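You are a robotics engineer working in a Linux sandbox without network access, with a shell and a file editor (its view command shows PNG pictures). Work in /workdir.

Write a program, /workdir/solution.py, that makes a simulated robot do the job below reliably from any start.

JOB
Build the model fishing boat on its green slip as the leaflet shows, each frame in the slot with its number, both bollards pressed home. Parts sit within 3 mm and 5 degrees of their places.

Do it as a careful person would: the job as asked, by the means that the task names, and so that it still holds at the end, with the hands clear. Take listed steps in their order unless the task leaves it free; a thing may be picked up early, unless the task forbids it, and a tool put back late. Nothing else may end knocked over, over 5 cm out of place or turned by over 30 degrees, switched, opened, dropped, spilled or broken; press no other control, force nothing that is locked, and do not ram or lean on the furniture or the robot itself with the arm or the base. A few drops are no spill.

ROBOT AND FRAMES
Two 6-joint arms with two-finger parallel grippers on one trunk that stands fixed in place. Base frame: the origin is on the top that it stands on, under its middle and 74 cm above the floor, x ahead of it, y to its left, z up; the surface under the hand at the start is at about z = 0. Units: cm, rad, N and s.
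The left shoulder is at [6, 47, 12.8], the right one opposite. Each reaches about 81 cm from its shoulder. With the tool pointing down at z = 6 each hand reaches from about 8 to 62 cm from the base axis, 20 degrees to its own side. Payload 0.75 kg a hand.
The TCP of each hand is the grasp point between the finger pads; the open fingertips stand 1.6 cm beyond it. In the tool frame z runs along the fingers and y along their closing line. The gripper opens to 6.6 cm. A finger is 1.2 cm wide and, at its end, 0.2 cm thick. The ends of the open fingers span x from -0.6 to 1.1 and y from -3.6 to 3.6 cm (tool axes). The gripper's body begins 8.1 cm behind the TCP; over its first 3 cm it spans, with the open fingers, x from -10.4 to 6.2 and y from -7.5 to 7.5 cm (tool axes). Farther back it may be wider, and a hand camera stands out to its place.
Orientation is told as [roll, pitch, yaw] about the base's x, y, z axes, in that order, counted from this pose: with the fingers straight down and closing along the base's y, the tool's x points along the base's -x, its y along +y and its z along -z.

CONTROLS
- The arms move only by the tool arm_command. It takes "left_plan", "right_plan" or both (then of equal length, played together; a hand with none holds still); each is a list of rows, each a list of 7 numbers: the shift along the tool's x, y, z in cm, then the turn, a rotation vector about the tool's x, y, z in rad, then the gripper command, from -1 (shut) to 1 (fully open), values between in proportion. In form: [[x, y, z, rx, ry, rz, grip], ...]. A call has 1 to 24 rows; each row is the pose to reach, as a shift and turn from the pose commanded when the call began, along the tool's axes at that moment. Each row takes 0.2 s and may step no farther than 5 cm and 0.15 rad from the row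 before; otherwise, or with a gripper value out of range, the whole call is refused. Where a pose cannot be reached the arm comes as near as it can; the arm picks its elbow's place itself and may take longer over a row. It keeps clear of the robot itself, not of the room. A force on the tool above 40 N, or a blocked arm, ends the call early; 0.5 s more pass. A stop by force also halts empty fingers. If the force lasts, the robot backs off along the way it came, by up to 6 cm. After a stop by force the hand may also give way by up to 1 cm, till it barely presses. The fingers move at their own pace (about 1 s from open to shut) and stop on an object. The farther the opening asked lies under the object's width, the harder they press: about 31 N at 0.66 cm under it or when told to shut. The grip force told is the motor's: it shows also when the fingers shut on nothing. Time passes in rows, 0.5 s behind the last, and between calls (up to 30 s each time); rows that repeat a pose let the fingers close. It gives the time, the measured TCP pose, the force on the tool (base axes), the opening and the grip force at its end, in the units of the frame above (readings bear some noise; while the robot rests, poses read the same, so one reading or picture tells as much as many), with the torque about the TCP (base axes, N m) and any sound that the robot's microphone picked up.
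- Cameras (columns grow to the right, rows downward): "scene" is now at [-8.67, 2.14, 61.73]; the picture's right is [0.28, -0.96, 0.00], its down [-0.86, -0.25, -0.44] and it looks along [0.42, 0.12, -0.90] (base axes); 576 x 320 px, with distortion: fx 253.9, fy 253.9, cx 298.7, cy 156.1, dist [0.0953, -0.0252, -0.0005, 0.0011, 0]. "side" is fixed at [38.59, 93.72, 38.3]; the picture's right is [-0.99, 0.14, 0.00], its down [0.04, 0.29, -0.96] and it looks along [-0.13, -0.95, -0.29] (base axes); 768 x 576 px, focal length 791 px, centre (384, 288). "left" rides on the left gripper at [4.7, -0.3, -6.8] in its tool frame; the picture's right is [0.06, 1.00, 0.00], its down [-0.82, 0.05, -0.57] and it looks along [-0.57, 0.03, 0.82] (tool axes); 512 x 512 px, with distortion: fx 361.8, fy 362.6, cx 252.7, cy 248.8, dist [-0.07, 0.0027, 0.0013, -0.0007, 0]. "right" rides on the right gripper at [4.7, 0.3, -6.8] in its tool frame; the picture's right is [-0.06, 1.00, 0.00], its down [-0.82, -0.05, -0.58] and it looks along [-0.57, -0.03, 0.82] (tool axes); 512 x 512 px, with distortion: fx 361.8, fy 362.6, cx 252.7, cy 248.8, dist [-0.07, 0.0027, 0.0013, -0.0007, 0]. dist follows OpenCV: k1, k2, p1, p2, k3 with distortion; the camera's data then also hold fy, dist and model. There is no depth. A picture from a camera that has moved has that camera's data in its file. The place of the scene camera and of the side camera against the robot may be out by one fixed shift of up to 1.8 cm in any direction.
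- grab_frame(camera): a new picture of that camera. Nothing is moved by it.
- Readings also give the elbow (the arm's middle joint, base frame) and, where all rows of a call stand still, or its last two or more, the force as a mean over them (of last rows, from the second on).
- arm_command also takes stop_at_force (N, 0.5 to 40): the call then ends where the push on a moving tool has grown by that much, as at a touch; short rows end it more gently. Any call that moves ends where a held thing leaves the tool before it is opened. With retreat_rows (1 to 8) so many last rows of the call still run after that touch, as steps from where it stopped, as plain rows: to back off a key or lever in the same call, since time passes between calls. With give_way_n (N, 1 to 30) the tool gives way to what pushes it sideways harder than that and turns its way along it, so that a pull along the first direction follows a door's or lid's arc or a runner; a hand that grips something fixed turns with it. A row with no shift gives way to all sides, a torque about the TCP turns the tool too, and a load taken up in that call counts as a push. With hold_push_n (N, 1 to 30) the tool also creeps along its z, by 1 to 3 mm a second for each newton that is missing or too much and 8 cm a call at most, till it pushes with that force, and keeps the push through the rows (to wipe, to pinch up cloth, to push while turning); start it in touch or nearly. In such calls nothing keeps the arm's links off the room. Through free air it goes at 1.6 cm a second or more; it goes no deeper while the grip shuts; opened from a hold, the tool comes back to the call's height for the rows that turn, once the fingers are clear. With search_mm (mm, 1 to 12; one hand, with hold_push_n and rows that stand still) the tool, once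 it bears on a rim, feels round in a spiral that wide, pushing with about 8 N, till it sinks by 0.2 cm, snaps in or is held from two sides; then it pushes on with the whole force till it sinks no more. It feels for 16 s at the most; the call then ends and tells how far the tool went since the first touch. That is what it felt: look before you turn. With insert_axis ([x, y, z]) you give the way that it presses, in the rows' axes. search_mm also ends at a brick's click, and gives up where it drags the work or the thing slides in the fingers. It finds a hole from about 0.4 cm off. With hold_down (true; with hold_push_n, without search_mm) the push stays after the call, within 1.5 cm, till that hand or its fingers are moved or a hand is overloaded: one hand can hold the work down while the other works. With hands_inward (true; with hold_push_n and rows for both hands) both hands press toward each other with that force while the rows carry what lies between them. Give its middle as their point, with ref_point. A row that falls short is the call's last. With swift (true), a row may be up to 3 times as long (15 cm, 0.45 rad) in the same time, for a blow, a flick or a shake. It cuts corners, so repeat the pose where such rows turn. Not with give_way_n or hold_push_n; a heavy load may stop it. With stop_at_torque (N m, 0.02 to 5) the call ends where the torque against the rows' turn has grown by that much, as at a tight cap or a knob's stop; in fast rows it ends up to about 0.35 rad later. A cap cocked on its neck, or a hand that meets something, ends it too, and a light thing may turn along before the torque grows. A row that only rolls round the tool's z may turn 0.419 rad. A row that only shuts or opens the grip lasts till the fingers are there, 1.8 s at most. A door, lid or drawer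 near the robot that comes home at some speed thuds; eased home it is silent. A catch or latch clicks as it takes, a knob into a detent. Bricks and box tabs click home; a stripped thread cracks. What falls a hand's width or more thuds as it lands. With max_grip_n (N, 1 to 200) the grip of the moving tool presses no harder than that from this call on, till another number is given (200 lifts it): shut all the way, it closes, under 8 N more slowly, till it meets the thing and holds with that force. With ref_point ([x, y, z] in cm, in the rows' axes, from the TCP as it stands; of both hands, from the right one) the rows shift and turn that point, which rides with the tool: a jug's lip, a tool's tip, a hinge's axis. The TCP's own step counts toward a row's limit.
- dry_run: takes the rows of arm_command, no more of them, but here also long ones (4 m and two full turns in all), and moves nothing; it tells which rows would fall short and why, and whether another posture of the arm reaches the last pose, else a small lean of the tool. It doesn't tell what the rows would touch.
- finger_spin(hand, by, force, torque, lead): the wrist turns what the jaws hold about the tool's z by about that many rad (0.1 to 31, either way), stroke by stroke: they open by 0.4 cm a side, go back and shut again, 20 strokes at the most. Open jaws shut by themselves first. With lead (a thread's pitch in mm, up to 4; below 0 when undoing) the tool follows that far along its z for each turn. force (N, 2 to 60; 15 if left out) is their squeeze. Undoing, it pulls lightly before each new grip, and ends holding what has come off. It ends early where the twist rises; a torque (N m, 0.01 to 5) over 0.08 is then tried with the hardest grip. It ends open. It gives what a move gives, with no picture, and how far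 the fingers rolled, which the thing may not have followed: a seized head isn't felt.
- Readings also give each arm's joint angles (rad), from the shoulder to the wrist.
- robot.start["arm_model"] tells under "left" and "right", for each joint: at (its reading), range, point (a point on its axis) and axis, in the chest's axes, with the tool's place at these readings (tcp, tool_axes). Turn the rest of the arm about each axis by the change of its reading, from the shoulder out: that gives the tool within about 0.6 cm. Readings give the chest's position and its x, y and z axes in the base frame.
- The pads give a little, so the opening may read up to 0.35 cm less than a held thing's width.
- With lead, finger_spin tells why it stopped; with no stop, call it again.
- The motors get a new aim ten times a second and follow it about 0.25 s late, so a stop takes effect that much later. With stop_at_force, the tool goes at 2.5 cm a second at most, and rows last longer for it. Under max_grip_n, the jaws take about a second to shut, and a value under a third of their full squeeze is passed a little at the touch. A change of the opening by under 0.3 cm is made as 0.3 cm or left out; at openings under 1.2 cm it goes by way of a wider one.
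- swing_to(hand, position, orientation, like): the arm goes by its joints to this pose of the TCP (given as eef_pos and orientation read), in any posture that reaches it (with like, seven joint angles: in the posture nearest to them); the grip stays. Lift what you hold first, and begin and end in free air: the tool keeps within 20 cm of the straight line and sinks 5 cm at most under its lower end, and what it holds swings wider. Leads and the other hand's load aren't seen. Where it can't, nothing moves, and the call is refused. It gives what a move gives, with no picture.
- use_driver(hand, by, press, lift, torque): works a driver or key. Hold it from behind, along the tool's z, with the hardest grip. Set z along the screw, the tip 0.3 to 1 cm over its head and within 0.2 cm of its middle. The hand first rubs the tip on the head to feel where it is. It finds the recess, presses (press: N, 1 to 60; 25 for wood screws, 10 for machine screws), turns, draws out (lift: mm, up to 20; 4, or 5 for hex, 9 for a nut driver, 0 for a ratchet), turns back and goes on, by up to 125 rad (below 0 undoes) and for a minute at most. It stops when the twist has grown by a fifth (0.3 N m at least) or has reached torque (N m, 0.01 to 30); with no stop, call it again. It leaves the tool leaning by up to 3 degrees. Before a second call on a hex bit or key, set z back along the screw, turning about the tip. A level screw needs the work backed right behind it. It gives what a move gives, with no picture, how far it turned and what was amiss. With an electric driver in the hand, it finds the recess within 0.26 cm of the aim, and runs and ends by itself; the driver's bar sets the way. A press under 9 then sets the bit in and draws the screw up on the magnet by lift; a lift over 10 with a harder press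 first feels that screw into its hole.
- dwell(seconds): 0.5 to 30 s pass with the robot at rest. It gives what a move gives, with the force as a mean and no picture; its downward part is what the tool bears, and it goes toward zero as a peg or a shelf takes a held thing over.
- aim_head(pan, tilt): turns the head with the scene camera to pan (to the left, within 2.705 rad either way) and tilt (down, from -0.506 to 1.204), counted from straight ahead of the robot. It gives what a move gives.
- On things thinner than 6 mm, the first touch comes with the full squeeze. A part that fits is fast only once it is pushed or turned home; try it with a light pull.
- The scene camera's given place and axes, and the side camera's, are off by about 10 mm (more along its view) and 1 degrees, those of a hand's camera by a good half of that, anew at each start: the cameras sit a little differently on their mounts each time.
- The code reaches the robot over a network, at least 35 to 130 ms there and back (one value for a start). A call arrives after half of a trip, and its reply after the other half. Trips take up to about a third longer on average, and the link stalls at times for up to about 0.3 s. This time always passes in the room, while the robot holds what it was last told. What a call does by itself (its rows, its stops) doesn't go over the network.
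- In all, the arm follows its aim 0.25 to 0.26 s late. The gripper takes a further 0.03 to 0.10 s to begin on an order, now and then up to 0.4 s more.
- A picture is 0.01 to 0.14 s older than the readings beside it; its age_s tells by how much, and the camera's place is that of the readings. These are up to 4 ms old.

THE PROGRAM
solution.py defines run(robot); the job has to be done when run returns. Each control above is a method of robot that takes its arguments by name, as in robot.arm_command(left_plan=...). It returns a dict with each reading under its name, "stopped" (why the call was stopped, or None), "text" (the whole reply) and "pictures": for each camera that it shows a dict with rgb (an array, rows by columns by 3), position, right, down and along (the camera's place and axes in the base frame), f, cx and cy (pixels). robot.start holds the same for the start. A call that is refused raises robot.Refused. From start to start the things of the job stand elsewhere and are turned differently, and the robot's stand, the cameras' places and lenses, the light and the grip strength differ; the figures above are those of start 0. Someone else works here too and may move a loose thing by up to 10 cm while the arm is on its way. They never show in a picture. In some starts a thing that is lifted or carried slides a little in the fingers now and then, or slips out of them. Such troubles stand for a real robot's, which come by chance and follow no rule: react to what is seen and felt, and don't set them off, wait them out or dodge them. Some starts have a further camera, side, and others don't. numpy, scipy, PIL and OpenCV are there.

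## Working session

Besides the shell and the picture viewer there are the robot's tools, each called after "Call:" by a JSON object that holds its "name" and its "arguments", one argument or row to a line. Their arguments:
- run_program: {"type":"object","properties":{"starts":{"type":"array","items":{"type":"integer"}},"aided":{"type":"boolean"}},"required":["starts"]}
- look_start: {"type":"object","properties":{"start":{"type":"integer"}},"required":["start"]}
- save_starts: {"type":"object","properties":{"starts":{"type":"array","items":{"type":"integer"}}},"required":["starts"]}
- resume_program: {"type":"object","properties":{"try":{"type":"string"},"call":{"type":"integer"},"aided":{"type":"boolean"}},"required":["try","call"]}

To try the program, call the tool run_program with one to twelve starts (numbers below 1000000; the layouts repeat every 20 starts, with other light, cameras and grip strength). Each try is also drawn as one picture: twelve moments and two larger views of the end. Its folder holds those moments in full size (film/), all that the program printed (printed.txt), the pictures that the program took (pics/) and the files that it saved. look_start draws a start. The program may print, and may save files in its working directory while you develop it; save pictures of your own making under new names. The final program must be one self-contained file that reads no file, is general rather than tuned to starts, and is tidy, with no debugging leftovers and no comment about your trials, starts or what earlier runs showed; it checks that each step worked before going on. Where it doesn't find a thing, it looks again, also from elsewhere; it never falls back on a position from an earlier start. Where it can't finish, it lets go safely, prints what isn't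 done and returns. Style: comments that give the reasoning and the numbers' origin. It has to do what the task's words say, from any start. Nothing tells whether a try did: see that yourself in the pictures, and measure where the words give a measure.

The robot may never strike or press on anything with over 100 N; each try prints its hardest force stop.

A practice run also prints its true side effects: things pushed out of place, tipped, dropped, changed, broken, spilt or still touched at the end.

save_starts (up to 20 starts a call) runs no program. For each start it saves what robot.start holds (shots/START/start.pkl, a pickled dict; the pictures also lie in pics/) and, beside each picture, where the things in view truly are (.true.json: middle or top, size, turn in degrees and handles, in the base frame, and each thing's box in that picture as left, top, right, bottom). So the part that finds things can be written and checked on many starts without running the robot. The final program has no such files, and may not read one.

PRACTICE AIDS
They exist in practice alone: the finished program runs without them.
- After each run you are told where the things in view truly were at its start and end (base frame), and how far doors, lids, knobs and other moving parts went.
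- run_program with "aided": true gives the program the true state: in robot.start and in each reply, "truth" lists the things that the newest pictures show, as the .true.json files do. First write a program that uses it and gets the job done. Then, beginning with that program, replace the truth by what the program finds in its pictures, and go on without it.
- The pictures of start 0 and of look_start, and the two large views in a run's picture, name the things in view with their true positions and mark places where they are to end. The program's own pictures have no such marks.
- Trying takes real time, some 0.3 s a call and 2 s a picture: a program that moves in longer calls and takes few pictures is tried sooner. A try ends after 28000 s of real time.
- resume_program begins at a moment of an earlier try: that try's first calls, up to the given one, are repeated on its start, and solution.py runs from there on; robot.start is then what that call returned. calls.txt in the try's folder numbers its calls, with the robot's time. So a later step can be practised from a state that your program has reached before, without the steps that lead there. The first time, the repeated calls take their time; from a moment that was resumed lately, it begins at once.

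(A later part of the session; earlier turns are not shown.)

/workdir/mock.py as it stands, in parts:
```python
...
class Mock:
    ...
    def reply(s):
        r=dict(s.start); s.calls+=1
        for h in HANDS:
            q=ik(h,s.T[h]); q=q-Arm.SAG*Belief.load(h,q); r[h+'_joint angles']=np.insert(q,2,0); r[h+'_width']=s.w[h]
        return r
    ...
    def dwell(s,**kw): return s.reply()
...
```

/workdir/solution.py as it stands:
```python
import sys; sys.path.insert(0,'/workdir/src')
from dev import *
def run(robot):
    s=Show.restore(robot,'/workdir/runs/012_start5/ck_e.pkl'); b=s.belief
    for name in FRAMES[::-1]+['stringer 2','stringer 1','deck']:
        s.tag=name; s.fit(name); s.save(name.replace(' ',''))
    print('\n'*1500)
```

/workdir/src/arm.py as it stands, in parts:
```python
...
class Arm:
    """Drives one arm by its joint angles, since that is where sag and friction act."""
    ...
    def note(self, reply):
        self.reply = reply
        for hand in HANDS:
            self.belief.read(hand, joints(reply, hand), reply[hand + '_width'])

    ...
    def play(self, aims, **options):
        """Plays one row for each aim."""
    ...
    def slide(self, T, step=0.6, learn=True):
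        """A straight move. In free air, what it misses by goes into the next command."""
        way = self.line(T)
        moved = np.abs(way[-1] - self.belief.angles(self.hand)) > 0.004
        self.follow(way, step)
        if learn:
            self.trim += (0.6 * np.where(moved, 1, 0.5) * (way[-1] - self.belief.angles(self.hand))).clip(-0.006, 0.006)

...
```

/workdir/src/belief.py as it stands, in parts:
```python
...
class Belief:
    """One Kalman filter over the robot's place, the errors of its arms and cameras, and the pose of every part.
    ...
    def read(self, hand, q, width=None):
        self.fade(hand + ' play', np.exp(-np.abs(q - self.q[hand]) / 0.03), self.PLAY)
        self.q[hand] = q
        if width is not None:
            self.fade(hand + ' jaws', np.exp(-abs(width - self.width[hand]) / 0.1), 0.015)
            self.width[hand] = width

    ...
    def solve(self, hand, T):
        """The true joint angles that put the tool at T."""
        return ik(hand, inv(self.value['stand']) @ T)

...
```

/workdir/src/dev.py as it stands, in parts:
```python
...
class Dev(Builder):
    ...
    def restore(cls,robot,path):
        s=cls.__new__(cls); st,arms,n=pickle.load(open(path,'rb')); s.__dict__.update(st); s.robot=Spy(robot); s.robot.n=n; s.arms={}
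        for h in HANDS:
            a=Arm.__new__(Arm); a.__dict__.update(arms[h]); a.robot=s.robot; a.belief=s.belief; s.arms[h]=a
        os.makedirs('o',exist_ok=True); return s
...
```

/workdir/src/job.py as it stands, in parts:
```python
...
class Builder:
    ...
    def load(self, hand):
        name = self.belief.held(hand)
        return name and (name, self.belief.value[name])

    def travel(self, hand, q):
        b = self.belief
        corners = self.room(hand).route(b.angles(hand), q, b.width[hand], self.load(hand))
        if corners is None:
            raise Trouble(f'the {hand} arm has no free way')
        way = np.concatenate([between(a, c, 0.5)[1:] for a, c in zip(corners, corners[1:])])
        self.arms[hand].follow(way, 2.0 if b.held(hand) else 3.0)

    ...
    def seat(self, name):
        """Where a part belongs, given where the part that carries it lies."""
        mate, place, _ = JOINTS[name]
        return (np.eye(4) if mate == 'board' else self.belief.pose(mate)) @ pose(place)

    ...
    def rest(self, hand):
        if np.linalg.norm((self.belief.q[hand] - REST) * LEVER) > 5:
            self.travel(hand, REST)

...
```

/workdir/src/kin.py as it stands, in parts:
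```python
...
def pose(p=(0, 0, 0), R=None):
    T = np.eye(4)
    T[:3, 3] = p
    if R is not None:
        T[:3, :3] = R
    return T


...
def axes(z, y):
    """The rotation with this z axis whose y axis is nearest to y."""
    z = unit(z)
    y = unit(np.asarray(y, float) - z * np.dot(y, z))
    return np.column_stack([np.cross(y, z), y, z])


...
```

```bash
cd /workdir && cat src/job.py src/dev.py mock.py ov.py zoom.py
```

```text
from grasp import *

# ---- The job ----

REST = np.array([0.0, -0.45, 1.75, 0.0, 1.6, 0.0])       # hand in front of its shoulder, high up, fingers down


# From a part's middle to the farthest place where it meets its seat.
REACH = dict(keel=(0, 8.8, 0), frame=(0.5, 0, 0), stringer=(0, 8.8, 0), deck=(0, 16, 0), wheelhouse=(2, 2.6, 0),
             hatch=(1.6, 1.8, 0), roof=(2, 2.6, 0), funnel=(0, 0, 0), bollard=(0, 0, 0), mast=(0, 0, 0))


def find_slip(picture):
    """The robot's base in the board's frame, from the green slip in a picture of the scene camera; or None."""
    step = 0.4
    x, y = np.meshgrid(np.arange(5, 60, step), np.arange(-50, 50, step), indexing='ij')
    Q = apply(inv(picture.told), np.stack([x, y, np.full_like(x, 2.87)], -1))
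    red, green, blue = cv2.remap(picture.blurred(2), picture.project(Q).astype(np.float32), None, cv2.INTER_LINEAR).T
    mask = ((green > red + 0.03) & (green > blue + 0.02)).T.astype(np.uint8)
    count, labels, stats, _ = cv2.connectedComponentsWithStats(cv2.morphologyEx(mask, cv2.MORPH_CLOSE, np.ones((5, 5))))
    for k in 1 + np.argsort(-stats[1:, cv2.CC_STAT_AREA])[:3]:
        centre, size, angle = cv2.minAreaRect(np.float32([x[labels == k], y[labels == k]]).T)
        if abs(max(size) - 36) < 4 and abs(min(size) - 9.5) < 3:
            yaw = np.radians(angle + 90 * (size[0] > size[1]))
            return inv(pose((*centre, 0), rot(EZ * ((yaw + np.pi / 2) % np.pi - np.pi / 2))))
    return None


class Builder:
    def __init__(self, robot):
        self.robot = robot
        self.belief = Belief(np.eye(4), robot.start)
        self.arms = {hand: Arm(robot, self.belief, hand) for hand in HANDS}
        self.lens = {hand: Picture(robot.start['pictures'][hand]) for hand in HANDS}

    def look(self, hand):
        self.lens[hand] = Picture(self.robot.grab_frame(camera=hand)['pictures'][hand])
        return self.belief.see(self.lens[hand], hand)

    def room(self, hand, without=(), partner=None):
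        """What this hand has to keep clear of; partner are the other arm's joint angles, if not the present ones."""
        b = self.belief
        parts = [(name, b.pose(name)) for name, holder in b.holder.items() if holder != hand and name not in without]
        partner = [b.angles(other(hand))] if partner is None else partner
        return Room(b, hand, parts, [(q, b.width[other(hand)]) for q in partner])

    def load(self, hand):
        name = self.belief.held(hand)
        return name and (name, self.belief.value[name])

    def travel(self, hand, q):
        b = self.belief
        corners = self.room(hand).route(b.angles(hand), q, b.width[hand], self.load(hand))
        if corners is None:
            raise Trouble(f'the {hand} arm has no free way')
        way = np.concatenate([between(a, c, 0.5)[1:] for a, c in zip(corners, corners[1:])])
        self.arms[hand].follow(way, 2.0 if b.held(hand) else 3.0)

    def viewpoint(self, hand, point, doubt, belief=None, distances=(13, 24), partner=None, count=30):
        """Joint angles from which a picture aimed at a point leaves the least doubt."""
        b, rng = belief or self.belief, self.belief.rng
        n = 1500
        turn, dip = rng.uniform(-np.pi, np.pi, n), np.radians(rng.uniform(8, 70, n))
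        sight = np.column_stack([np.cos(turn) * np.cos(dip), np.sin(turn) * np.cos(dip), -np.sin(dip)])
        cameras = np.tile(np.eye(4), (n, 1, 1))
        cameras[:, :3, 3] = point - sight * rng.uniform(*distances, (n, 1))
        # Any roll will do. The picture's upper half is free of the fingers, so the point is put a little above the middle.
        facing = Rot.from_euler('ZYZ', np.column_stack([turn, np.pi / 2 + dip, rng.uniform(-np.pi, np.pi, n)]))
        cameras[:, :3, :3] = (facing * Rot.from_rotvec(rng.uniform(-0.3, 0, (n, 1)) * EX)).as_matrix()
        q = b.solve(hand, cameras @ inv(b.value[hand + ' mount']))
        q = q[slack(q - b.value[hand + ' offset']) > 0.1]
        q = q[self.room(hand, partner=partner).clearance(q, WIDEST, self.load(hand), 2.5) > 2.4]
        if not len(q):
            raise Trouble(f'the {hand} hand has no place to look from')
        effort = np.linalg.norm((q - b.angles(hand)) * LEVER, axis=1)
        tried = np.argsort(effort * rng.uniform(0.3, 1, len(q)))[:count]
        return q[min(tried, key=lambda k: doubt(b.foresee(self.lens[hand], hand, q[k])) * (1 + effort[k] / 300))]

    def begin(self):
        b = self.belief
        for arm in self.arms.values():
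            arm.swing(REST)
        self.robot.aim_head(pan=0, tilt=1.05)
        b.value['stand'] = find_slip(Picture(self.robot.grab_frame(camera='scene')['pictures']['scene']))
        for name, T in racked().items():
            b.place(name, T, (0.1, 0.1, 0.01), 0.015)

    def seat(self, name):
        """Where a part belongs, given where the part that carries it lies."""
        mate, place, _ = JOINTS[name]
        return (np.eye(4) if mate == 'board' else self.belief.pose(mate)) @ pose(place)

    def blur(self, name, against):
        """A measure (cm) of how uncertain a part is against another body, as a function of a belief."""
        weights = np.r_[1, 1, 0.5, np.full(3, MESHES[name].radius / 2)]
        return lambda belief: np.linalg.norm(belief.doubt(name, against) * weights)

    def inspect(self, hand, name, against='board', **options):
        point = apply(self.belief.pose(name), MESHES[name].centre)
        self.travel(hand, self.viewpoint(hand, point, self.blur(name, against), **options))
        return self.look(hand)

    def survey(self):
        for hand, name, far in (('left', 'deck', 30), ('left', 'frame 4', 20), ('left', 'keel', 20), ('left', 'stringer 1', 16),
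                                ('right', 'deck', 30), ('right', 'tall mast', 20), ('right', 'keel', 20)):
            self.inspect(hand, name, distances=(far, far + 6))
            if name == 'stringer 1':
                self.travel(hand, REST)

    # Choosing hands and grasps

    def rise(self, name):
        """How far a part must go straight up to be clear of a rack or of its seat."""
        return EZ * (JOINTS[name][2] + 1.6)

    def costs(self, hand, name, places, G, widths, rise):
        """For each of these places of a part and each of these grasps, the cost of taking or leaving it so."""
        tools = (np.array(places)[:, None] @ G).reshape(-1, 4, 4)
        cost = ease(self.belief, self.room(hand, [name], []), tools, np.tile(widths, len(places)), rise)
        return cost.reshape(len(places), len(G))

    def plan(self, name):
        """The hand and grasp with which a part is best taken next, from where it lies or from the other hand."""
        b = self.belief
        G, widths, extra = grasps(name)
        put = {hand: self.costs(hand, name, self.seat(name) @ turns(name), G, widths, self.rise(name)).min(0) + extra
               for hand in HANDS}

        def passing(hand, giver, width):
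            cost, k = put[other(hand)].copy(), np.isfinite(put[other(hand)])
            cost[k] += 3 + crowding(giver, width, G[k], widths[k])
            return cost

        hand = b.holder[name]
        if hand:
            totals = {other(hand): passing(hand, inv(b.value[name]), b.width[hand])}
        else:
            take = {hand: self.costs(hand, name, [b.pose(name)], G, widths, EZ * 3.5)[0] for hand in HANDS}
            totals = {hand: take[hand] + put[hand] for hand in HANDS}
            if min(total.min() for total in totals.values()) > 6:
                for hand in HANDS:
                    for k in np.argsort(take[hand])[:min(np.isfinite(take[hand]).sum(), 30)]:
                        totals[hand][k] = take[hand][k] + min(put[hand][k], passing(hand, G[k], widths[k]).min())
        hand = min(totals, key=lambda hand: totals[hand].min())
        k = totals[hand].argmin()
        if not np.isfinite(totals[hand][k]):
            raise Trouble('no grasp leads to its place')
        print('plan', name, hand, totals[hand][k].round(2), 'put', put[hand][k].round(2), apply(G[k], TIP).round(1), G[k][:3, 2].round(2), G[k][:3, 0].round(2))
        return hand, G[k], widths[k]

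    def rest(self, hand):
        if np.linalg.norm((self.belief.q[hand] - REST) * LEVER) > 5:
            self.travel(hand, REST)

    # Taking

    def take(self, hand, name, G, width):
        b, arm = self.belief, self.arms[hand]
        giver = b.holder[name]
        tools = np.array([b.pose(name) @ G @ pose((0, 0, z)) for z in (-3, -1.5, 0)])
        room = self.room(hand, [name], None if giver else [])
        opening = next((w for w in width + np.array([2.6, 1.9]) if room.clearance(b.solve(hand, tools), w).min() > 0.4), width + SPARE)
        if not giver:
            self.rest(other(hand))
        arm.jaws(min(opening, WIDEST))
        self.travel(hand, b.solve(hand, tools[0]))
        self.look(hand)
        arm.slide(b.pose(name) @ G @ pose((0, 0, -1.2)))
        self.look(hand)
        arm.slide(b.pose(name) @ G)
        print('at grasp', self.fmt(difference(b.pose(name) @ G, b.tool(hand))))
        b.hand_over(name, hand)
        arm.shut(25)
        print('width', b.width[hand], arm.reply[hand + '_finger_force'])
        # The fingers bring the part to their middle.
        b.loosen(name, (0.05, 0.15, 0.05), (0.03, 0.02, 0.03), b.tool(hand) @ pose(TIP))
        if giver:
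            self.arms[giver].jaws(b.width[giver] + SPARE)
            self.arms[giver].slide(b.tool(giver) @ pose((0, 0, -4)), 1.0)
        else:
            arm.slide(pose(EZ * 3.5) @ b.tool(hand), 0.8)
        self.look(hand)
        print('in hand', self.fmt(difference(G, inv(b.value[name]))))

    def offer(self, hand, name, G):
        """Holds a part where the other hand can take it by the grasp G."""
        b, rng = self.belief, self.belief.rng
        n = 6000
        places = np.tile(np.eye(4), (n, 1, 1))
        places[:, :3, :3] = Rot.random(n, random_state=rng).as_matrix()
        places[:, :3, 3] = rng.uniform((-3, -14, 18), (14, 14, 26), (n, 3))
        tools = {hand: places @ inv(b.value[name]), other(hand): places @ G}
        q = {h: b.solve(h, tools[h]) for h in HANDS}
        back = b.solve(other(hand), tools[other(hand)] @ BACK)
        cost = sum(0.3 / slack(x).clip(1e-3) + 0.15 * (x[:, 3] ** 2 + 0.3 * x[:, 5] ** 2) for x in (*q.values(), back))
        for k in np.argsort(cost)[:12]:
            mine = self.room(hand, partner=[]).clearance(q[hand][k:k + 1], b.width[hand], self.load(hand), 3)
            theirs = self.room(other(hand), [name], [q[hand][k]]).clearance(np.array([q[other(hand)][k], back[k]]), 2.0)
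            if cost[k] < 15 and mine.min() > 2.9 and theirs.min() > 0.5:
                self.rest(other(hand))
                return self.travel(hand, q[hand][k])
        raise Trouble('the hands cannot meet')

    # Putting

    def best_seat(self, hand, name):
        """The turn of its seat in which a held part is best put down, or None if this grasp cannot do it."""
        b = self.belief
        cost = self.costs(hand, name, self.seat(name) @ turns(name), inv(b.value[name])[None],
                          np.array([b.width[hand] - 0.3]), self.rise(name))[:, 0]
        return turns(name)[cost.argmin()] if np.isfinite(cost.min()) else None

    def miss(self, name, target):
        """How far (cm) sideways the far ends of a part's underside are from those of the target."""
        reach = REACH[kind(name)]
        ends = np.array([reach, -np.array(reach)]) * 1.0
        return np.linalg.norm((apply(inv(target) @ self.belief.pose(name), ends) - ends)[:, :2], axis=1).max()

    def put(self, hand, name, turn):
        b, arm, eye = self.belief, self.arms[hand], other(hand)
        mate, _, depth = JOINTS[name]

        def at(height):
            return self.seat(name) @ turn @ pose((0, 0, height))

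        def tool(height):
            return at(height) @ inv(b.value[name])

        def height():
            return (inv(at(0)) @ b.pose(name))[2, 3]

        way = b.solve(hand, np.array([tool(depth + 1.6), tool(0), tool(0) @ BACK]))
        if self.room(eye, [name], way).clearance(b.angles(eye)[None], WIDEST, None, 3)[0] < 2.9:
            self.rest(eye)
        self.travel(hand, way[0])
        self.look(hand)
        self.arms[eye].jaws(WIDEST)
        later = b.copy()
        later.read(hand, b.solve(hand, tool(depth)) - b.error(hand, b.q[hand]))
        later.loosen(name, 0.1, 0.02)
        self.travel(eye, self.viewpoint(eye, apply(at(depth), (0, 0, 0)), self.blur(name, mate), later, partner=way))
        self.look(eye)
        print('hover', self.fmt(difference(at(depth + 1.6), b.pose(name))), b.doubt(name, mate).round(3))
        for attempt in range(6):
            off = difference(at(depth + 0.4), b.pose(name))
            miss = self.miss(name, at(depth + 0.4))
            if attempt and miss < 0.06 and off[2] < 0.4:
                break
            if not attempt or miss > 0.3 or abs(off[2]) > 0.3:
                arm.slide(tool(depth + 0.4))
                how = 'slide'
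            else:
                J = (adjoint(inv(at(depth + 0.4))) @ adjoint(b.value['stand']) @ joint_twists(hand, b.angles(hand)))[:, 3:]
                W = np.array([1, 1, 0.1, 2, 2, max(np.linalg.norm(REACH[kind(name)]), 1)])
                arm.flick(np.linalg.solve(J.T * W ** 2 @ J + 4 * np.eye(3), -J.T * W ** 2 @ off))
                how = 'flick'
            self.look(eye)
            print('  ', how, self.fmt(difference(at(depth + 0.4), b.pose(name))))
        while True:
            goal = max(min(height() - 0.8, depth - 0.5) if height() > depth else height() - 1.3, -0.3)
            arm.slide(tool(goal), 0.3, False)
            b.loosen(name, 0.03, 0.01, b.tool(hand) @ pose(TIP))
            self.look(eye)
            print('   down to %.2f' % goal, self.fmt(difference(at(0), b.pose(name))), arm.reply[hand + '_contact_force'])
            if height() < 0.1 or goal == -0.3 or height() - goal > 0.5:
                break
        if height() > 0.4:
            raise Trouble('it does not go in')
        arm.slide(b.tool(hand), learn=False)
        b.hand_over(name, None)
        arm.jaws(min(b.width[hand] + SPARE, WIDEST))
        b.loosen(name, 0.05, 0.015)
        arm.slide(b.tool(hand) @ BACK, 1.0)
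        self.look(eye)
        self.look(hand)
        print('seated', name, self.fmt(difference(at(0), b.pose(name))), b.doubt(name, mate).round(3))

    def fmt(self, d):
        return '%s mm %s deg' % ((np.array(d[:3]) * 10).round(1), np.degrees(d[3:]).round(1))

    def fit(self, name):
        b = self.belief
        while True:
            hand = b.holder[name]
            turn = hand and self.best_seat(hand, name)
            if turn is not None:
                return self.put(hand, name, turn)
            taker, G, width = self.plan(name)
            if hand:
                self.offer(hand, name, G)
            self.take(taker, name, G, width)
import os
os.environ['OMP_NUM_THREADS']='1'; os.environ['OPENBLAS_NUM_THREADS']='1'
import sys,pickle,time
sys.path.insert(0,'/workdir/src'); sys.path.insert(0,'/workdir')
from job import *
from dv import overlay
import arm as _arm
class Spy:
    """counts calls, so that a run can be resumed"""
    def __init__(s,robot): s._r=robot; s.n=0; s.start=robot.start; s.Refused=robot.Refused
    def __getattr__(s,k):
        f=getattr(s._r,k)
        def g(**kw):
            s.n+=1; return f(**kw)
        return g
class Dev(Builder):
    def __init__(s,robot):
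        super().__init__(Spy(robot)); s.k=0; s.tag=''; os.makedirs('o',exist_ok=True)
    def look(s,hand):
        b=s.belief; before=b.copy(); data=s.robot.grab_frame(camera=hand)['pictures'][hand]; s.lens[hand]=Picture(data)
        sup=b.see(s.lens[hand],hand)
        im=overlay(s.lens[hand],*b.seen); cv2.putText(im,f'{s.k} {hand} {s.tag}',(8,28),0,.9,(0,255,255),2); cv2.imwrite(f'o/{s.k:03d}.jpg',im)
        if hasattr(before,'seen'): del before.seen
        pickle.dump((dict(data),hand,before),open(f'o/{s.k:03d}.pkl','wb'))
        A=pose([0,0,10]); d=difference(before.camera(hand)@A,b.camera(hand)@A)
        print(f'  [{s.k} {hand[0]} {s.tag}] jump %.1f'%(np.linalg.norm(d[:3])*10),' '.join('%s:%.2f/%d'%(n,x,c) for n,(x,c) in sup.items() if (x<.55 and c>15) or b.holder.get(n)))
        s.k+=1; return sup
    def save(s,name):
        r=s.robot
        st={k:v for k,v in s.__dict__.items() if k not in('robot','arms')}
        pickle.dump((st,{h:{k:v for k,v in a.__dict__.items() if k not in('robot','belief')} for h,a in s.arms.items()},r.n),open(f'ck_{name}.pkl','wb')); print('CHECKPOINT',name,'call',r.n)
    @classmethod
    def restore(cls,robot,path):
        s=cls.__new__(cls); st,arms,n=pickle.load(open(path,'rb')); s.__dict__.update(st); s.robot=Spy(robot); s.robot.n=n; s.arms={}
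        for h in HANDS:
            a=Arm.__new__(Arm); a.__dict__.update(arms[h]); a.robot=s.robot; a.belief=s.belief; s.arms[h]=a
        os.makedirs('o',exist_ok=True); return s
def fmt(d): return '%s mm %s deg'%((np.array(d[:3])*10).round(1),np.degrees(d[3:]).round(1))
def show(s,name,views):
    """holds a part up to the other camera; views are (point, direction of sight, distance) in the part's frame"""
    b=s.belief; h=b.holder[name]; e=other(h); s.arms[e].jaws(WIDEST); tag=s.tag; s.tag='show '+name
    for P,v,d in views:
        for up in (EZ,-EZ,EX,EY,-EX,-EY):
            if abs(unit(v)@up)>.9: continue
            C=pose(np.array(P)-unit(v)*d,axes(v,up)); G=C@inv(b.value[e+' mount'])
            if not np.isfinite(crowding(inv(b.value[name]),b.width[h],[G],[5.4])[0]): continue
            try:
                s.offer(h,name,G); s.travel(e,b.solve(e,b.pose(name)@G)); s.look(e); print('SHOWN',name,s.k-1); break
            except Trouble as x: print('show',x)
    s.tag=tag
VIEWS=dict(frame=[((0,0,2.4),EY,14),((0,0,1.5),(0,-1,.8),13)],stringer=[((0,8,0),(1,0,.1),12),((0,-8,0),(.5,.5,1),12)],deck=[((0,-9,0),(.2,0,1),20),((0,12,0),(1,0,.3),14)],
 wheelhouse=[((0,0,0),(.3,.2,1),13),((0,0,1),(0,1,.05),14)],hatch=[((0,0,0),(.5,.3,1),12),((0,0,.5),(0,1,0),13),((0,0,.5),(1,0,0),13)],roof=[((0,0,0),(.5,.3,1),13),((0,0,.5),(0,1,0),14)],
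 funnel=[((0,0,0),(.3,.2,1),11),((0,0,1),(1,0,0),11)],bollard=[((0,0,.6),(1,0,0),10.5),((0,0,.6),(0,1,0),10.5)],mast=[((0,0,1),(1,0,0),11),((0,0,1),(0,1,0),11)])
class Show(Dev):
    def best_seat(s,hand,name):
        if name not in s.__dict__.setdefault('shown',[]): s.shown.append(name); show(s,name,VIEWS[kind(name)])
        return super().best_seat(hand,name)
"""runs solution.py against a kinematic stand-in, to catch slips in the code and test the planning"""
import os,sys; os.environ['OMP_NUM_THREADS']='1'; os.environ['OPENBLAS_NUM_THREADS']='1'
from dv import *
import dev
from dev import *
class Mock:
    class Refused(Exception): pass
    def __init__(s,k):
        s.start=pickle.load(open(f'/workdir/shots/{k}/start.pkl','rb')); s.T={h:fk(h,joints(s.start,h)) for h in HANDS}; s.w={h:6.6 for h in HANDS}; s.calls=0; s.rows=0
    def reply(s):
        r=dict(s.start); s.calls+=1
        for h in HANDS:
            q=ik(h,s.T[h]); q=q-Arm.SAG*Belief.load(h,q); r[h+'_joint angles']=np.insert(q,2,0); r[h+'_width']=s.w[h]
        return r
    def swing_to(s,hand,position,orientation,like): s.T[hand]=fk(hand,np.delete(like,2)); return s.reply()
    def arm_command(s,**kw):
        for h in HANDS:
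            if h+'_plan' in kw:
                R=np.array(kw[h+'_plan']); assert len(R)<=24; P=np.array([np.eye(4)]+[nudge(r[:6]) for r in R]); D=inv(P[:-1])@P[1:]; s.rows+=len(R)
                assert np.linalg.norm(D[:,:3,3],axis=1).max()<5 and np.linalg.norm(rotvec(D),axis=1).max()<.15
                s.T[h]=s.T[h]@P[-1]; s.w[h]=(R[-1,6]+1)*3.3 if R[-1,6]>-1 else getattr(s,'expect',.4)
        return s.reply()
    def aim_head(s,**kw): return s.reply()
    def dwell(s,**kw): return s.reply()
    def grab_frame(s,camera): return s.start
def look(s,hand):
    b=s.belief; b.cov=b.foresee(s.lens[hand],hand,b.angles(hand)).cov; s.k+=1
    return {n:(1.,100) for n in list(b.holder)+['board']+[f'{h} finger {x}' for h in HANDS for x in '+-']}
Dev.look=look
_take=Dev.take
def take(s,hand,name,G,width):
    s.robot._r.expect=width-.1; return _take(s,hand,name,G,width)
Dev.take=take
_restore=Dev.restore.__func__
def restore(cls,robot,path):
    s=_restore(cls,robot,path)
    for h in HANDS: robot.T[h]=fk(h,s.arms[h].aim); robot.w[h]=s.belief.width[h]
    return s
Dev.restore=classmethod(restore)
if __name__=='__main__':
    os.makedirs('/tmp/m',exist_ok=True); import runpy; f=runpy.run_path('/workdir/solution.py')['run']; os.chdir('/tmp/m')
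    for k in sys.argv[1:]:
        m=Mock(int(k)); t=time.time(); f(m); print('layout',k,'calls',m.calls,'rows',m.rows,'cpu %.0f'%(time.time()-t))
import sys,glob
from mont import mont
r=glob.glob(f'runs/{int(sys.argv[1]):03d}_start'+(sys.argv[5] if len(sys.argv)>5 else '*'))[0]; idx=eval(sys.argv[2])
import os
mont([p for p in (f'{r}/o/{i:03d}.jpg' for i in idx) if os.path.exists(p)],int(sys.argv[3]) if len(sys.argv)>3 else 3,'v/a.png',float(sys.argv[4]) if len(sys.argv)>4 else .6)
"""zoom.py RUN 'list of (k, part, point, halfwidth_px)' : refits picture k and shows a crop round a point of a part"""
import os; os.environ['OMP_NUM_THREADS']='1'; os.environ['OPENBLAS_NUM_THREADS']='1'
from dv import *
from dev import *
import glob
r=glob.glob(f'runs/{int(sys.argv[1]):03d}_start'+(sys.argv[3] if len(sys.argv)>3 else '*'))[0]; ims=[]
for k,name,P,hw in eval(sys.argv[2]):
    data,hand,b=pickle.load(open(f'{r}/o/{k:03d}.pkl','rb')); pic=Picture(data); sup=b.see(pic,hand); sc=max(1,round(300/hw))
    u=pic.project(apply(inv(b.camera(hand))@(b.pose(name) if name in b.holder else np.eye(4)),P)); S,m,w=b.seen
    im=overlay(pic,S,m,w,sc)[::-1,::-1]; c=((u+.5)*sc).astype(int)
    im=cv2.copyMakeBorder(np.ascontiguousarray(im),300,300,300,300,0); c=c.clip(0,512*sc)
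    ims.append(np.ascontiguousarray(im[c[1]:c[1]+600,c[0]:c[0]+600][::-1,::-1])); print(k,name,sup.get(name),'mm/px %.2f'%(np.linalg.norm(apply(inv(b.camera(hand))@(b.pose(name) if name in b.holder else np.eye(4)),P))/36.2),'zoom',sc)
mont(ims,min(3,len(ims)),'v/a.png')
```

```bash
cd /workdir && sed -i 's/b.width\[h\],\[G\],\[5.4\])/b.width[h],np.array([G]),[5.4])/' src/dev.py && time python mock.py 5 2>&1 | grep -v '^$' | tail -120; cat dv.py mont.py
```

```text
plan frame 6 left 0.75 put 0.39 [-1.4  0.   3.8] [ 0.26  0.   -0.97] [0.97 0.   0.26]
at grasp [0.8 0.1 1. ] mm [0.  0.2 0.1] deg
width 0.4 0.1
in hand [0.8 0.1 1. ] mm [0.  0.2 0.1] deg
SHOWN frame 6 30
SHOWN frame 6 31
hover [-1.5  1.8 -4.3] mm [ 0.9 -0.1 -0.4] deg [0.013 0.019 0.025 0.005 0.003 0.002]
   slide [ 0.2  1.4 -3. ] mm [0.2 0.1 0.4] deg
   flick [ 0.  0. -3.] mm [-0.1  0.1  0.3] deg
   down to 4.50 [-0.5  0.2 42.2] mm [ 0.4 -0.1 -0.1] deg [-0.1, -0.2, -0.7]
   down to 2.92 [ 0.4  0.9 26.2] mm [ 0.4 -0.   0.1] deg [-0.1, -0.2, -0.7]
   down to 1.32 [-0.3  0.6 10.4] mm [ 0.4 -0.1 -0.1] deg [-0.1, -0.2, -0.7]
   down to -0.26 [ 0.5  1.1 -5.5] mm [ 0.4 -0.1  0.1] deg [-0.1, -0.2, -0.7]
seated frame 6 [ 0.1 -0.2 -4.1] mm [ 0.3 -0.2 -0.2] deg [0.018 0.02  0.029 0.007 0.008 0.003]
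CHECKPOINT frame6 call 91
plan frame 5 left 0.74 put 0.4 [-1.4  0.   3.8] [ 0.26  0.   -0.97] [0.97 0.   0.26]
at grasp [-0.2 -1.   1.5] mm [ 0.2  0.  -0.3] deg
width 0.4 0.1
in hand [-0.2 -1.   1.5] mm [ 0.2  0.  -0.3] deg
SHOWN frame 5 45
SHOWN frame 5 46
hover [-1.2  0.5 -6.2] mm [ 0.8 -0.1 -0.5] deg [0.011 0.015 0.018 0.003 0.003 0.002]
   slide [ 0.6  1.5 -1. ] mm [-0.1  0.   0.4] deg
   flick [ 0.   0.  -1.2] mm [-0.3  0.2  0.2] deg
   down to 4.68 [-0.9  0.2 41.5] mm [ 0.7 -0.1 -0.2] deg [-0.1, -0.2, -0.7]
   down to 2.85 [ 0.4  1.2 23.1] mm [0.7 0.1 0.1] deg [-0.1, -0.2, -0.7]
   down to 1.01 [-0.5  0.9  4.9] mm [ 0.7 -0.1 -0.1] deg [-0.1, -0.2, -0.7]
   down to -0.30 [ 0.   1.5 -8.3] mm [0.7 0.1 0.1] deg [-0.1, -0.2, -0.7]
seated frame 5 [-0.5  0.7 -9.1] mm [ 0.8 -0.  -0.2] deg [0.014 0.017 0.02  0.005 0.005 0.003]
CHECKPOINT frame5 call 119
plan frame 4 left 0.75 put 0.41 [-1.4  0.   3.8] [ 0.26  0.   -0.97] [0.97 0.   0.26]
at grasp [ 0.2 -1.   2.7] mm [ 0.4  0.3 -0.2] deg
width 0.4 0.1
in hand [ 0.2 -1.   2.7] mm [ 0.4  0.3 -0.2] deg
SHOWN frame 4 60
SHOWN frame 4 61
hover [-1.4  0.4 -6.8] mm [ 0.8 -0.1 -0.5] deg [0.011 0.017 0.019 0.005 0.003 0.002]
   slide [ 0.6  1.4 -0.5] mm [-0.1  0.   0.4] deg
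   flick [ 0.   0.  -0.7] mm [-0.4  0.2  0.2] deg
   down to 4.70 [-1.1  0.2 40.5] mm [ 0.8 -0.1 -0.2] deg [-0.1, -0.2, -0.7]
   down to 2.75 [ 0.4  0.9 24.2] mm [0.3 0.  0.2] deg [-0.1, -0.2, -0.7]
   down to 1.12 [-0.8  0.9  4.7] mm [ 0.8 -0.  -0.1] deg [-0.1, -0.2, -0.7]
   down to -0.30 [ 0.2  1.2 -7.1] mm [0.5 0.  0.1] deg [-0.1, -0.2, -0.7]
seated frame 4 [-0.5  0.6 -8.7] mm [ 0.7 -0.1 -0.1] deg [0.018 0.019 0.028 0.006 0.007 0.003]
CHECKPOINT frame4 call 148
plan frame 3 left 0.78 put 0.44 [1.4 0.  3.8] [-0.26  0.   -0.97] [-0.97  0.    0.26]
at grasp [-0.9  1.5  3.9] mm [-0.5 -0.1 -0.2] deg
width 0.4 0.1
in hand [-0.9  1.5  3.9] mm [-0.5 -0.1 -0.2] deg
SHOWN frame 3 75
SHOWN frame 3 76
hover [-2.  -0.2 -3.5] mm [-0.4 -0.3  0.1] deg [0.011 0.015 0.018 0.005 0.003 0.002]
   slide [ 0.2 -0.6  0.6] mm [0.1 0.1 0. ] deg
   flick [ 0.  -0.   0.7] mm [ 0.2  0.2 -0.1] deg
   down to 4.70 [-1.  -1.3 39.6] mm [-0.7 -0.3  0.3] deg [-0.1, -0.2, -0.7]
   down to 2.66 [-0.  -0.3 26.8] mm [0.  0.1 0. ] deg [-0.1, -0.2, -0.7]
   down to 1.38 [-1.1 -1.7  6.5] mm [-0.7 -0.2  0.2] deg [-0.1, -0.2, -0.7]
   down to -0.30 [-0.2 -0.9 -6.1] mm [-0.3 -0.   0. ] deg [-0.1, -0.2, -0.7]
seated frame 3 [-1.2 -1.2 -8. ] mm [-0.5 -0.2  0.1] deg [0.02  0.018 0.033 0.006 0.009 0.003]
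CHECKPOINT frame3 call 178
plan frame 2 left 1.03 put 0.7 [-1.4  0.   3.8] [ 0.26  0.   -0.97] [0.97 0.   0.26]
at grasp [ 0.5 -0.7  2.1] mm [ 0.3  0.1 -0.3] deg
width 0.4 0.1
in hand [ 0.5 -0.7  2.1] mm [ 0.3  0.1 -0.3] deg
SHOWN frame 2 90
SHOWN frame 2 91
hover [-0.3 -2.  -4.3] mm [ 0.2 -0.2 -0.3] deg [0.011 0.016 0.017 0.005 0.003 0.002]
   slide [ 1.4  0.9 -0.6] mm [-0.1  0.1  0.5] deg
   flick [ 0.  0. -1.] mm [-0.2  0.4  0.3] deg
   down to 4.70 [-0.5 -0.1 47.2] mm [ 0.  -0.3 -0. ] deg [-0.1, -0.2, -0.7]
   down to 3.42 [ 1.3  0.7 34. ] mm [-0.   0.   0.3] deg [-0.1, -0.2, -0.7]
   down to 2.10 [-0.8  0.1 19. ] mm [ 0.2 -0.1 -0. ] deg [-0.1, -0.2, -0.7]
   down to 0.60 [1.2 0.9 3.7] mm [0.2 0.  0.2] deg [-0.1, -0.2, -0.7]
   down to -0.30 [-0.8  0.5 -6.4] mm [ 0.3 -0.1 -0. ] deg [-0.1, -0.2, -0.7]
seated frame 2 [-0.5  0.5 -8.6] mm [ 0.6 -0.2 -0.1] deg [0.015 0.018 0.02  0.006 0.006 0.003]
CHECKPOINT frame2 call 209
plan frame 1 left 5.02 put inf [-1.4  0.   3.8] [ 0.5   0.   -0.87] [-0.87  0.   -0.5 ]
at grasp [-1.  -0.1 -0.2] mm [ 0.1  0.2 -0.4] deg
width 0.4 0.1
in hand [-1.  -0.1 -0.2] mm [ 0.1  0.2 -0.4] deg
SHOWN frame 1 106
SHOWN frame 1 107
plan frame 1 right 4.39 put 0.89 [1.4 0.  3.8] [-0.87  0.   -0.5 ] [-0.5   0.    0.87]
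at grasp [2.  1.4 0.1] mm [-0.2  0.3  0.1] deg
width 0.4 0.1
in hand [2.  1.4 0.1] mm [-0.2  0.3  0.1] deg
hover [-0.6  2.4 -2.3] mm [ 0.4  0.1 -0. ] deg [0.018 0.014 0.028 0.004 0.005 0.003]
   slide [-1.4  2.9 -2.3] mm [ 0.4  0.1 -0.2] deg
   slide [ 0.5 -1.3  4.6] mm [-0.6 -0.2 -0.1] deg
   slide [-1.2  2.6 -2.9] mm [ 0.5  0.1 -0.1] deg
   flick [-0.1  0.  -4.5] mm [ 0.1 -0.3  0.3] deg
   down to 3.85 [-0.1  0.7 37.4] mm [0.2 0.1 0.1] deg [-0.3, -0.4, 0.1]
   down to 2.44 [-0.9  1.2 23.3] mm [ 0.2  0.  -0.1] deg [-0.3, -0.4, 0.1]
   down to 1.03 [-0.2  0.9  9.2] mm [0.2 0.  0.1] deg [-0.3, -0.4, 0.1]
   down to -0.30 [-0.8  1.2 -4.1] mm [ 0.2  0.  -0. ] deg [-0.3, -0.4, 0.1]
seated frame 1 [-1.3  0.9 -1.6] mm [-0.1  0.  -0.2] deg [0.029 0.017 0.038 0.006 0.008 0.005]
CHECKPOINT frame1 call 254
plan stringer 2 left 0.9 put 0.58 [0.  0.  0.3] [ 0.  0. -1.] [-0.  1.  0.]
at grasp [0.3 2.7 3.9] mm [-0.4  0.4 -0. ] deg
width 0.7000000000000001 0.1
in hand [0.3 2.7 3.9] mm [-0.4  0.4 -0. ] deg
SHOWN stringer 2 126
SHOWN stringer 2 127
Traceback (most recent call last):
  File "/workdir/mock.py", line 43, in <module>
    m=Mock(int(k)); t=time.time(); f(m); print('layout',k,'calls',m.calls,'rows',m.rows,'cpu %.0f'%(time.time()-t))
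                                   ~^^^
  File "/workdir/solution.py", line 6, in run
    s.tag=name; s.fit(name); s.save(name.replace(' ',''))
                ~~~~~^^^^^^
  File "/workdir/src/job.py", line 288, in fit
    taker, G, width = self.plan(name)
                      ~~~~~~~~~^^^^^^
  File "/workdir/src/job.py", line 147, in plan
    raise Trouble('no grasp leads to its place')
arm.Trouble: no grasp leads to its place
import sys,pickle,cv2,time,json,os
sys.path.insert(0,'/workdir/src'); sys.path.insert(0,'/workdir')
import numpy as np
from mont import mont
np.set_printoptions(precision=3,suppress=True,linewidth=170)
def overlay(pic,S,m=None,w=None,sc=2):
    im=cv2.resize(np.ascontiguousarray(pic.rgb[...,::-1]),None,fx=sc,fy=sc,interpolation=cv2.INTER_CUBIC)
    for i,u in enumerate(S['uv']):
        p=(u+.5)*sc-.5; t=S['normal'][i][::-1]*(1,-1)*sc*.7
        c=(255,255,0) if w is None else ((0,255,0) if w[i]>.25 else (0,0,255))
        cv2.line(im,tuple(((p-t)*16).astype(int)),tuple(((p+t)*16).astype(int)),c,1,cv2.LINE_AA,4)
    return np.ascontiguousarray(im[::-1,::-1])
import cv2, numpy as np, sys
def mont(paths, cols, out, scale=1.0, labels=None):
    ims=[cv2.imread(p) if isinstance(p,str) else p for p in paths]
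    ims=[cv2.resize(i,None,fx=scale,fy=scale,interpolation=cv2.INTER_CUBIC if scale>1 else cv2.INTER_AREA) for i in ims]
    h=max(i.shape[0] for i in ims); w=max(i.shape[1] for i in ims)
    rows=(len(ims)+cols-1)//cols
    M=np.zeros((rows*h,cols*w,3),np.uint8)
    for k,i in enumerate(ims):
        M[k//cols*h:k//cols*h+i.shape[0],k%cols*w:k%cols*w+i.shape[1]]=i
        if labels: cv2.putText(M,str(labels[k]),(k%cols*w+4,k//cols*h+16),0,0.5,(0,255,255),1)
    cv2.imwrite(out,M)
real	0m16.194s
user	0m15.661s
sys	0m0.477s
```

View /workdir/start0/pics/000_scene.png

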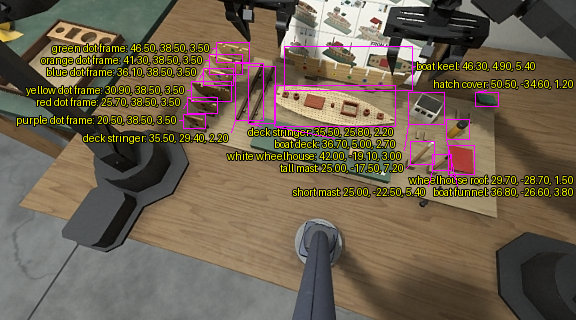

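```bash
cd /workdir && python - <<'E'
s=open('mock.py').read()
s=s.replace("_restore=Dev.restore","""_put=Dev.put
def put(s,hand,name,turn):
    _put(s,hand,name,turn); s.belief.value[name]=s.seat(name)@turn
Dev.put=put
_restore=Dev.restore""",1)
open('mock.py','w').write(s)
E
time python mock.py 5 2>&1 | grep -v '^$' | grep -v 'down to' | tail -50
```

```text
at grasp [ 2.8  1.7 -0.2] mm [-0.2  0.3  0.1] deg
width 0.4 0.1
in hand [ 2.8  1.7 -0.2] mm [-0.2  0.3  0.1] deg
hover [-0.4  1.8 -1.9] mm [0.3 0.2 0. ] deg [0.014 0.014 0.019 0.004 0.004 0.003]
   slide [-1.8  2.5 -1.9] mm [ 0.3  0.2 -0.2] deg
   slide [ 0.7 -1.6  4.8] mm [-0.6 -0.1 -0. ] deg
   slide [-1.6  2.6 -2.7] mm [ 0.3  0.1 -0.2] deg
   slide [ 0.9 -1.9  5.7] mm [-0.7 -0.1  0. ] deg
   slide [-1.5  2.5 -3.3] mm [ 0.4  0.1 -0.2] deg
   slide [ 1.  -2.1  6.1] mm [-0.8 -0.1  0.1] deg
seated frame 1 [-0.7  3.6 -7.9] mm [ 0.7  0.2 -0. ] deg [0.023 0.018 0.027 0.006 0.007 0.005]
CHECKPOINT frame1 call 256
plan stringer 2 left 1.2 put 0.88 [0.  2.2 0.3] [ 0.  0. -1.] [-0.  1.  0.]
at grasp [0.2 2.6 3.6] mm [-0.4  0.4 -0. ] deg
width 0.7000000000000001 0.1
in hand [0.2 2.6 3.6] mm [-0.4  0.4 -0. ] deg
SHOWN stringer 2 128
SHOWN stringer 2 129
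hover [-1.1  0.7  0.3] mm [-0.  -0.2 -0.3] deg [0.01  0.02  0.014 0.002 0.01  0.001]
   slide [ 0.6  1.7 -6.6] mm [0.6 0.4 0.5] deg
   slide [-0.4 -1.8  7.9] mm [-0.7 -0.4 -0.4] deg
   slide [ 0.7  1.9 -7.2] mm [0.7 0.4 0.5] deg
   slide [-0.6 -1.8  7.7] mm [-0.7 -0.4 -0.4] deg
   slide [ 0.8  2.  -7.4] mm [0.7 0.4 0.5] deg
   slide [-0.8 -1.9  7.6] mm [-0.7 -0.4 -0.4] deg
seated stringer 2 [ 1.1  2.9 -6.4] mm [0.9 0.5 0.8] deg [0.014 0.026 0.025 0.004 0.016 0.002]
CHECKPOINT stringer2 call 284
plan stringer 1 left 1.19 put 0.87 [0.  2.2 0.3] [ 0.  0. -1.] [-0.  1.  0.]
at grasp [0.6 2.  3.6] mm [-0.3  0.5 -0.6] deg
width 0.7000000000000001 0.1
in hand [0.6 2.  3.6] mm [-0.3  0.5 -0.6] deg
SHOWN stringer 1 144
SHOWN stringer 1 145
hover [-0.2 -2.1 -2.7] mm [ 0.1 -0.2  0.1] deg [0.01  0.02  0.015 0.002 0.01  0.001]
   slide [ 0.7  1.6 -2.8] mm [0.2 0.2 0.1] deg
   flick [ 0.   0.  -2.7] mm [-0.2  0.4  0. ] deg
seated stringer 1 [-1. -0. -3.] mm [ 0.6 -0.1  0.3] deg [0.014 0.026 0.023 0.003 0.017 0.002]
CHECKPOINT stringer1 call 310
plan deck right 0.72 put 0.34 [ 0.  -4.6  1. ] [ 0.  0. -1.] [1. 0. 0.]
at grasp [-0.6  0.7  1.2] mm [-0.2  0.1 -0.3] deg
width 4.29 0.1
in hand [-0.6  0.7  1.2] mm [-0.2  0.1 -0.3] deg
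SHOWN deck 156
SHOWN deck 157
hover [-0.   0.7 -4.1] mm [-0.5 -0.   0.2] deg [0.014 0.015 0.027 0.001 0.002 0.001]
   slide [ 1.1 -1.6 -0.8] mm [ 0.   0.1 -0.5] deg
   flick [ 0.  -0.  -0.5] mm [ 0.4  0.3 -0. ] deg
seated deck [ 1.4 -0.7 -5.3] mm [-0.2  0.1 -0.1] deg [0.009 0.009 0.015 0.002 0.003 0.001]
CHECKPOINT deck call 338
layout 5 calls 276 rows 2725 cpu 23
real	0m23.146s
user	0m22.385s
sys	0m0.736s
```

Call:
{"name": "resume_program", "arguments": {
  "try": "012_start5",
  "call": 62
}}

```text
start 5: the program crashed; ended at 197 s after 47 calls; force stops 0; side effects: mb frame0 is still touched; picture: runs/014_start5/film.png
truly, at the start (base frame, cm): boat keel middle [46.3, -0.1, 5.4], turned -90.0 degrees; red dot frame middle [25.7, 33.5, 3.5], turned 0.0 degrees; orange dot frame middle [41.3, 33.5, 3.5], turned 0.0 degrees; yellow dot frame middle [30.9, 33.5, 3.5], turned 0.0 degrees; green dot frame middle [46.5, 33.5, 3.5], turned 0.0 degrees; blue dot frame middle [36.1, 33.5, 3.5], turned 0.0 degrees; purple dot frame middle [20.5, 33.5, 3.5], turned 0.0 degrees; deck stringer middle [35.5, 20.8, 2.2], turned 0.0 degrees; deck stringer middle [35.5, 24.4, 2.2], turned 0.0 degrees; boat deck middle [36.7, 0.0, 2.7], turned -90.0 degrees; white wheelhouse middle [45.0, -22.7, 3.0], turned -99.0 degrees; wheelhouse roof middle [48.4, -39.5, 1.5], turned 132.0 degrees; hatch cover middle [34.5, -27.7, 1.8], turned 140.0 degrees; boat funnel middle [28.4, -37.5, 3.8], turned -1.0 degrees; tall mast middle [25.0, -22.5, 7.2], turned -90.0 degrees; short mast middle [25.0, -27.5, 5.4], turned -90.0 degrees
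truly, at the end (base frame, cm): boat keel middle [23.0, -0.2, 7.6], turned -90.0 degrees; red dot frame middle [23.0, 10.7, 10.7], turned -90.0 degrees; orange dot frame middle [41.3, 33.5, 3.5], turned 0.0 degrees; yellow dot frame middle [30.9, 33.5, 3.5], turned 0.0 degrees; green dot frame middle [46.5, 33.5, 3.5], turned 0.0 degrees; blue dot frame middle [36.1, 33.5, 3.5], turned 0.0 degrees; purple dot frame middle [20.5, 33.5, 3.5], turned 0.0 degrees; deck stringer middle [35.5, 20.8, 2.2], turned 0.0 degrees; deck stringer middle [35.5, 24.4, 2.2], turned 0.0 degrees; boat deck middle [36.7, 0.0, 2.7], turned -90.0 degrees; white wheelhouse middle [45.0, -22.7, 3.0], turned -99.0 degrees; wheelhouse roof middle [48.4, -39.5, 1.5], turned 132.0 degrees; hatch cover middle [34.5, -27.8, 1.8], turned 140.0 degrees; boat funnel middle [28.4, -37.5, 3.8], turned -1.0 degrees; tall mast middle [25.0, -22.5, 7.2], turned -90.0 degrees; short mast middle [25.0, -27.5, 5.4], turned -90.0 degrees
plan frame 6 left 0.75 put 0.39 [-1.4  0.   3.8] [ 0.26  0.   -0.97] [0.97 0.   0.26]
  [27 l frame 6] jump 1.2 
  [28 l frame 6] jump 0.7 
at grasp [-0.1  0.2 -0.9] mm [-0.3  0.  -0. ] deg
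width 0.44 25.0
  [29 l frame 6] jump 0.2 frame 6:0.46/69
in hand [0.5 0.1 0. ] mm [ 0.1 -0.   0. ] deg
  [30 r show frame 6] jump 1.6 frame 6:0.55/103 left finger -:0.36/22
SHOWN frame 6 30
  [31 r show frame 6] jump 0.6 frame 6:0.75/285 left finger +:0.52/27 right finger +:0.09/65
SHOWN frame 6 31
  [32 l frame 6] jump 1.3 deck:0.48/44 frame 6:0.71/158
  [33 r frame 6] jump 1.1 frame 6:0.87/205
hover [ 3.8 -1.6  3.2] mm [-0.2  0.1  0.3] deg [0.018 0.036 0.036 0.006 0.003 0.002]
  [34 r frame 6] jump 0.5 frame 6:0.90/177
   slide [ 3.1 -0.2  2.9] mm [-0.2 -0.3  0.1] deg
  [35 r frame 6] jump 0.5 frame 6:0.93/167
   slide [1.7 0.1 2.2] mm [-0.  -0.3 -0. ] deg
  [36 r frame 6] jump 0.4 frame 6:0.88/171
   flick [-1.4  0.2  0.1] mm [0.  0.4 0.3] deg
  [37 r frame 6] jump 0.5 frame 6:0.90/172
   flick [-1.   1.3 -0.7] mm [0.5 0.1 0.2] deg
  [38 r frame 6] jump 1.0 frame 6:0.89/169 frame 4:0.53/49
   flick [-0.3 -1.4 -1.6] mm [-0.1 -0.1 -0.1] deg
  [39 r frame 6] jump 0.4 frame 6:0.90/166
   flick [ 0.5  1.5 -1.3] mm [ 0.6 -0.3  0.1] deg
  [40 r frame 6] jump 0.6 frame 6:0.87/163
   down to 4.67 [-0.4 -0.1 48.1] mm [ 0.  -0.1  0.1] deg [0.0, -1.7, 2.0]
  [41 r frame 6] jump 0.3 frame 6:0.90/138
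   down to 3.51 [-0.4 -1.4 36.8] mm [-0.1  0.1  0.2] deg [-0.1, -1.7, 3.6]
  [42 r frame 6] jump 0.2 frame 6:0.91/119
   down to 2.38 [ 0.5 -1.9 25.7] mm [-0.7 -1.1  0. ] deg [-1.1, -2.9, 8.7]
  [43 r frame 6] jump 0.2 frame 6:0.90/118
   down to 1.27 [ 0.3 -2.3 25.7] mm [-1.  -1.   0.2] deg [-4.6, 7.3, 17.7]
Traceback (most recent call last):
  File "solution.py", line 6, in run
    s.tag=name; s.fit(name); s.save(name.replace(' ',''))
                ~~~~~^^^^^^
  File "/workdir/src/job.py", line 287, in fit
    return self.put(hand, name, turn)
           ~~~~~~~~^^^^^^^^^^^^^^^^^^
  File "/workdir/src/job.py", line 268, in put
    raise Trouble('it does not go in')
arm.Trouble: it does not go in
```

```bash
cd /workdir && sed -n 1,200p runs/014_start5/calls.txt | tail -30 | cut -c1-200; cat > solution.py <<'E'
import sys; sys.path.insert(0,'/workdir/src')
from dev import *
def run(robot):
    s=Dev.restore(robot,'/workdir/runs/012_start5/ck_e.pkl'); b=s.belief; h='left'; a=s.arms[h]; r=s.robot
    np.set_printoptions(precision=1,suppress=True,linewidth=170)
    s.rest('right')
    T=pose((0,6,17),axes((0,0,-1),(0,1,0)))
    s.travel(h,b.solve(h,T)); a.slide(pose((0,0,-3))@T)
    def rep(tag):
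        q=b.q[h]; print('%-14s t %.1f'%(tag,a.reply['t']),(q-a.aim+Arm.SAG*Belief.load(h,q))*1000,np.array(a.reply['left_eef_pos'])*10)
    def dw(t):
        t0=time.time(); a.note(r.dwell(seconds=t)); rep('dwell %g (%.1f)'%(t,time.time()-t0))
    rep('landed')
    for t in (.5,.5,1,1,2,2,4,8,16): dw(t)
    rng=np.random.default_rng(0)
    for k in range(3):
        d=rng.normal(0,.003,6); print('step',d*1000); a.play([a.aim+d]); rep('step')
        for t in (1,2,4,8): dw(t)
    for hold in (1,2):
      for k in range(4):
        d=rng.normal(0,.003,6); print('shake',hold,d*1000); base=a.aim+d
        a.play([base+Arm.DRAG*x for x in np.repeat((2.5,-2.2,1.9,-1.6,1.3,-1.15,1,0),hold)]); rep('shaken')
        dw(1)
E

```

```text
80 149.6 s arm_command
81 154.5 s arm_command
82 154.6 s grab_frame
83 160.4 s arm_command
84 166.0 s arm_command
85 168.6 s arm_command
86 168.7 s grab_frame
87 169.9 s arm_command
88 175.4 s arm_command
89 175.5 s grab_frame
90 177.7 s arm_command
91 177.7 s grab_frame
92 179.1 s arm_command
93 179.2 s grab_frame
94 181.2 s arm_command
95 181.3 s grab_frame
96 183.2 s arm_command
97 183.3 s grab_frame
98 185.3 s arm_command
99 185.4 s grab_frame
100 187.7 s arm_command
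101 187.8 s grab_frame
102 189.8 s arm_command
103 189.9 s grab_frame
104 192.0 s arm_command
105 192.1 s grab_frame
106 194.3 s arm_command
107 194.4 s grab_frame
108 196.8 s arm_command
109 196.9 s grab_frame
```

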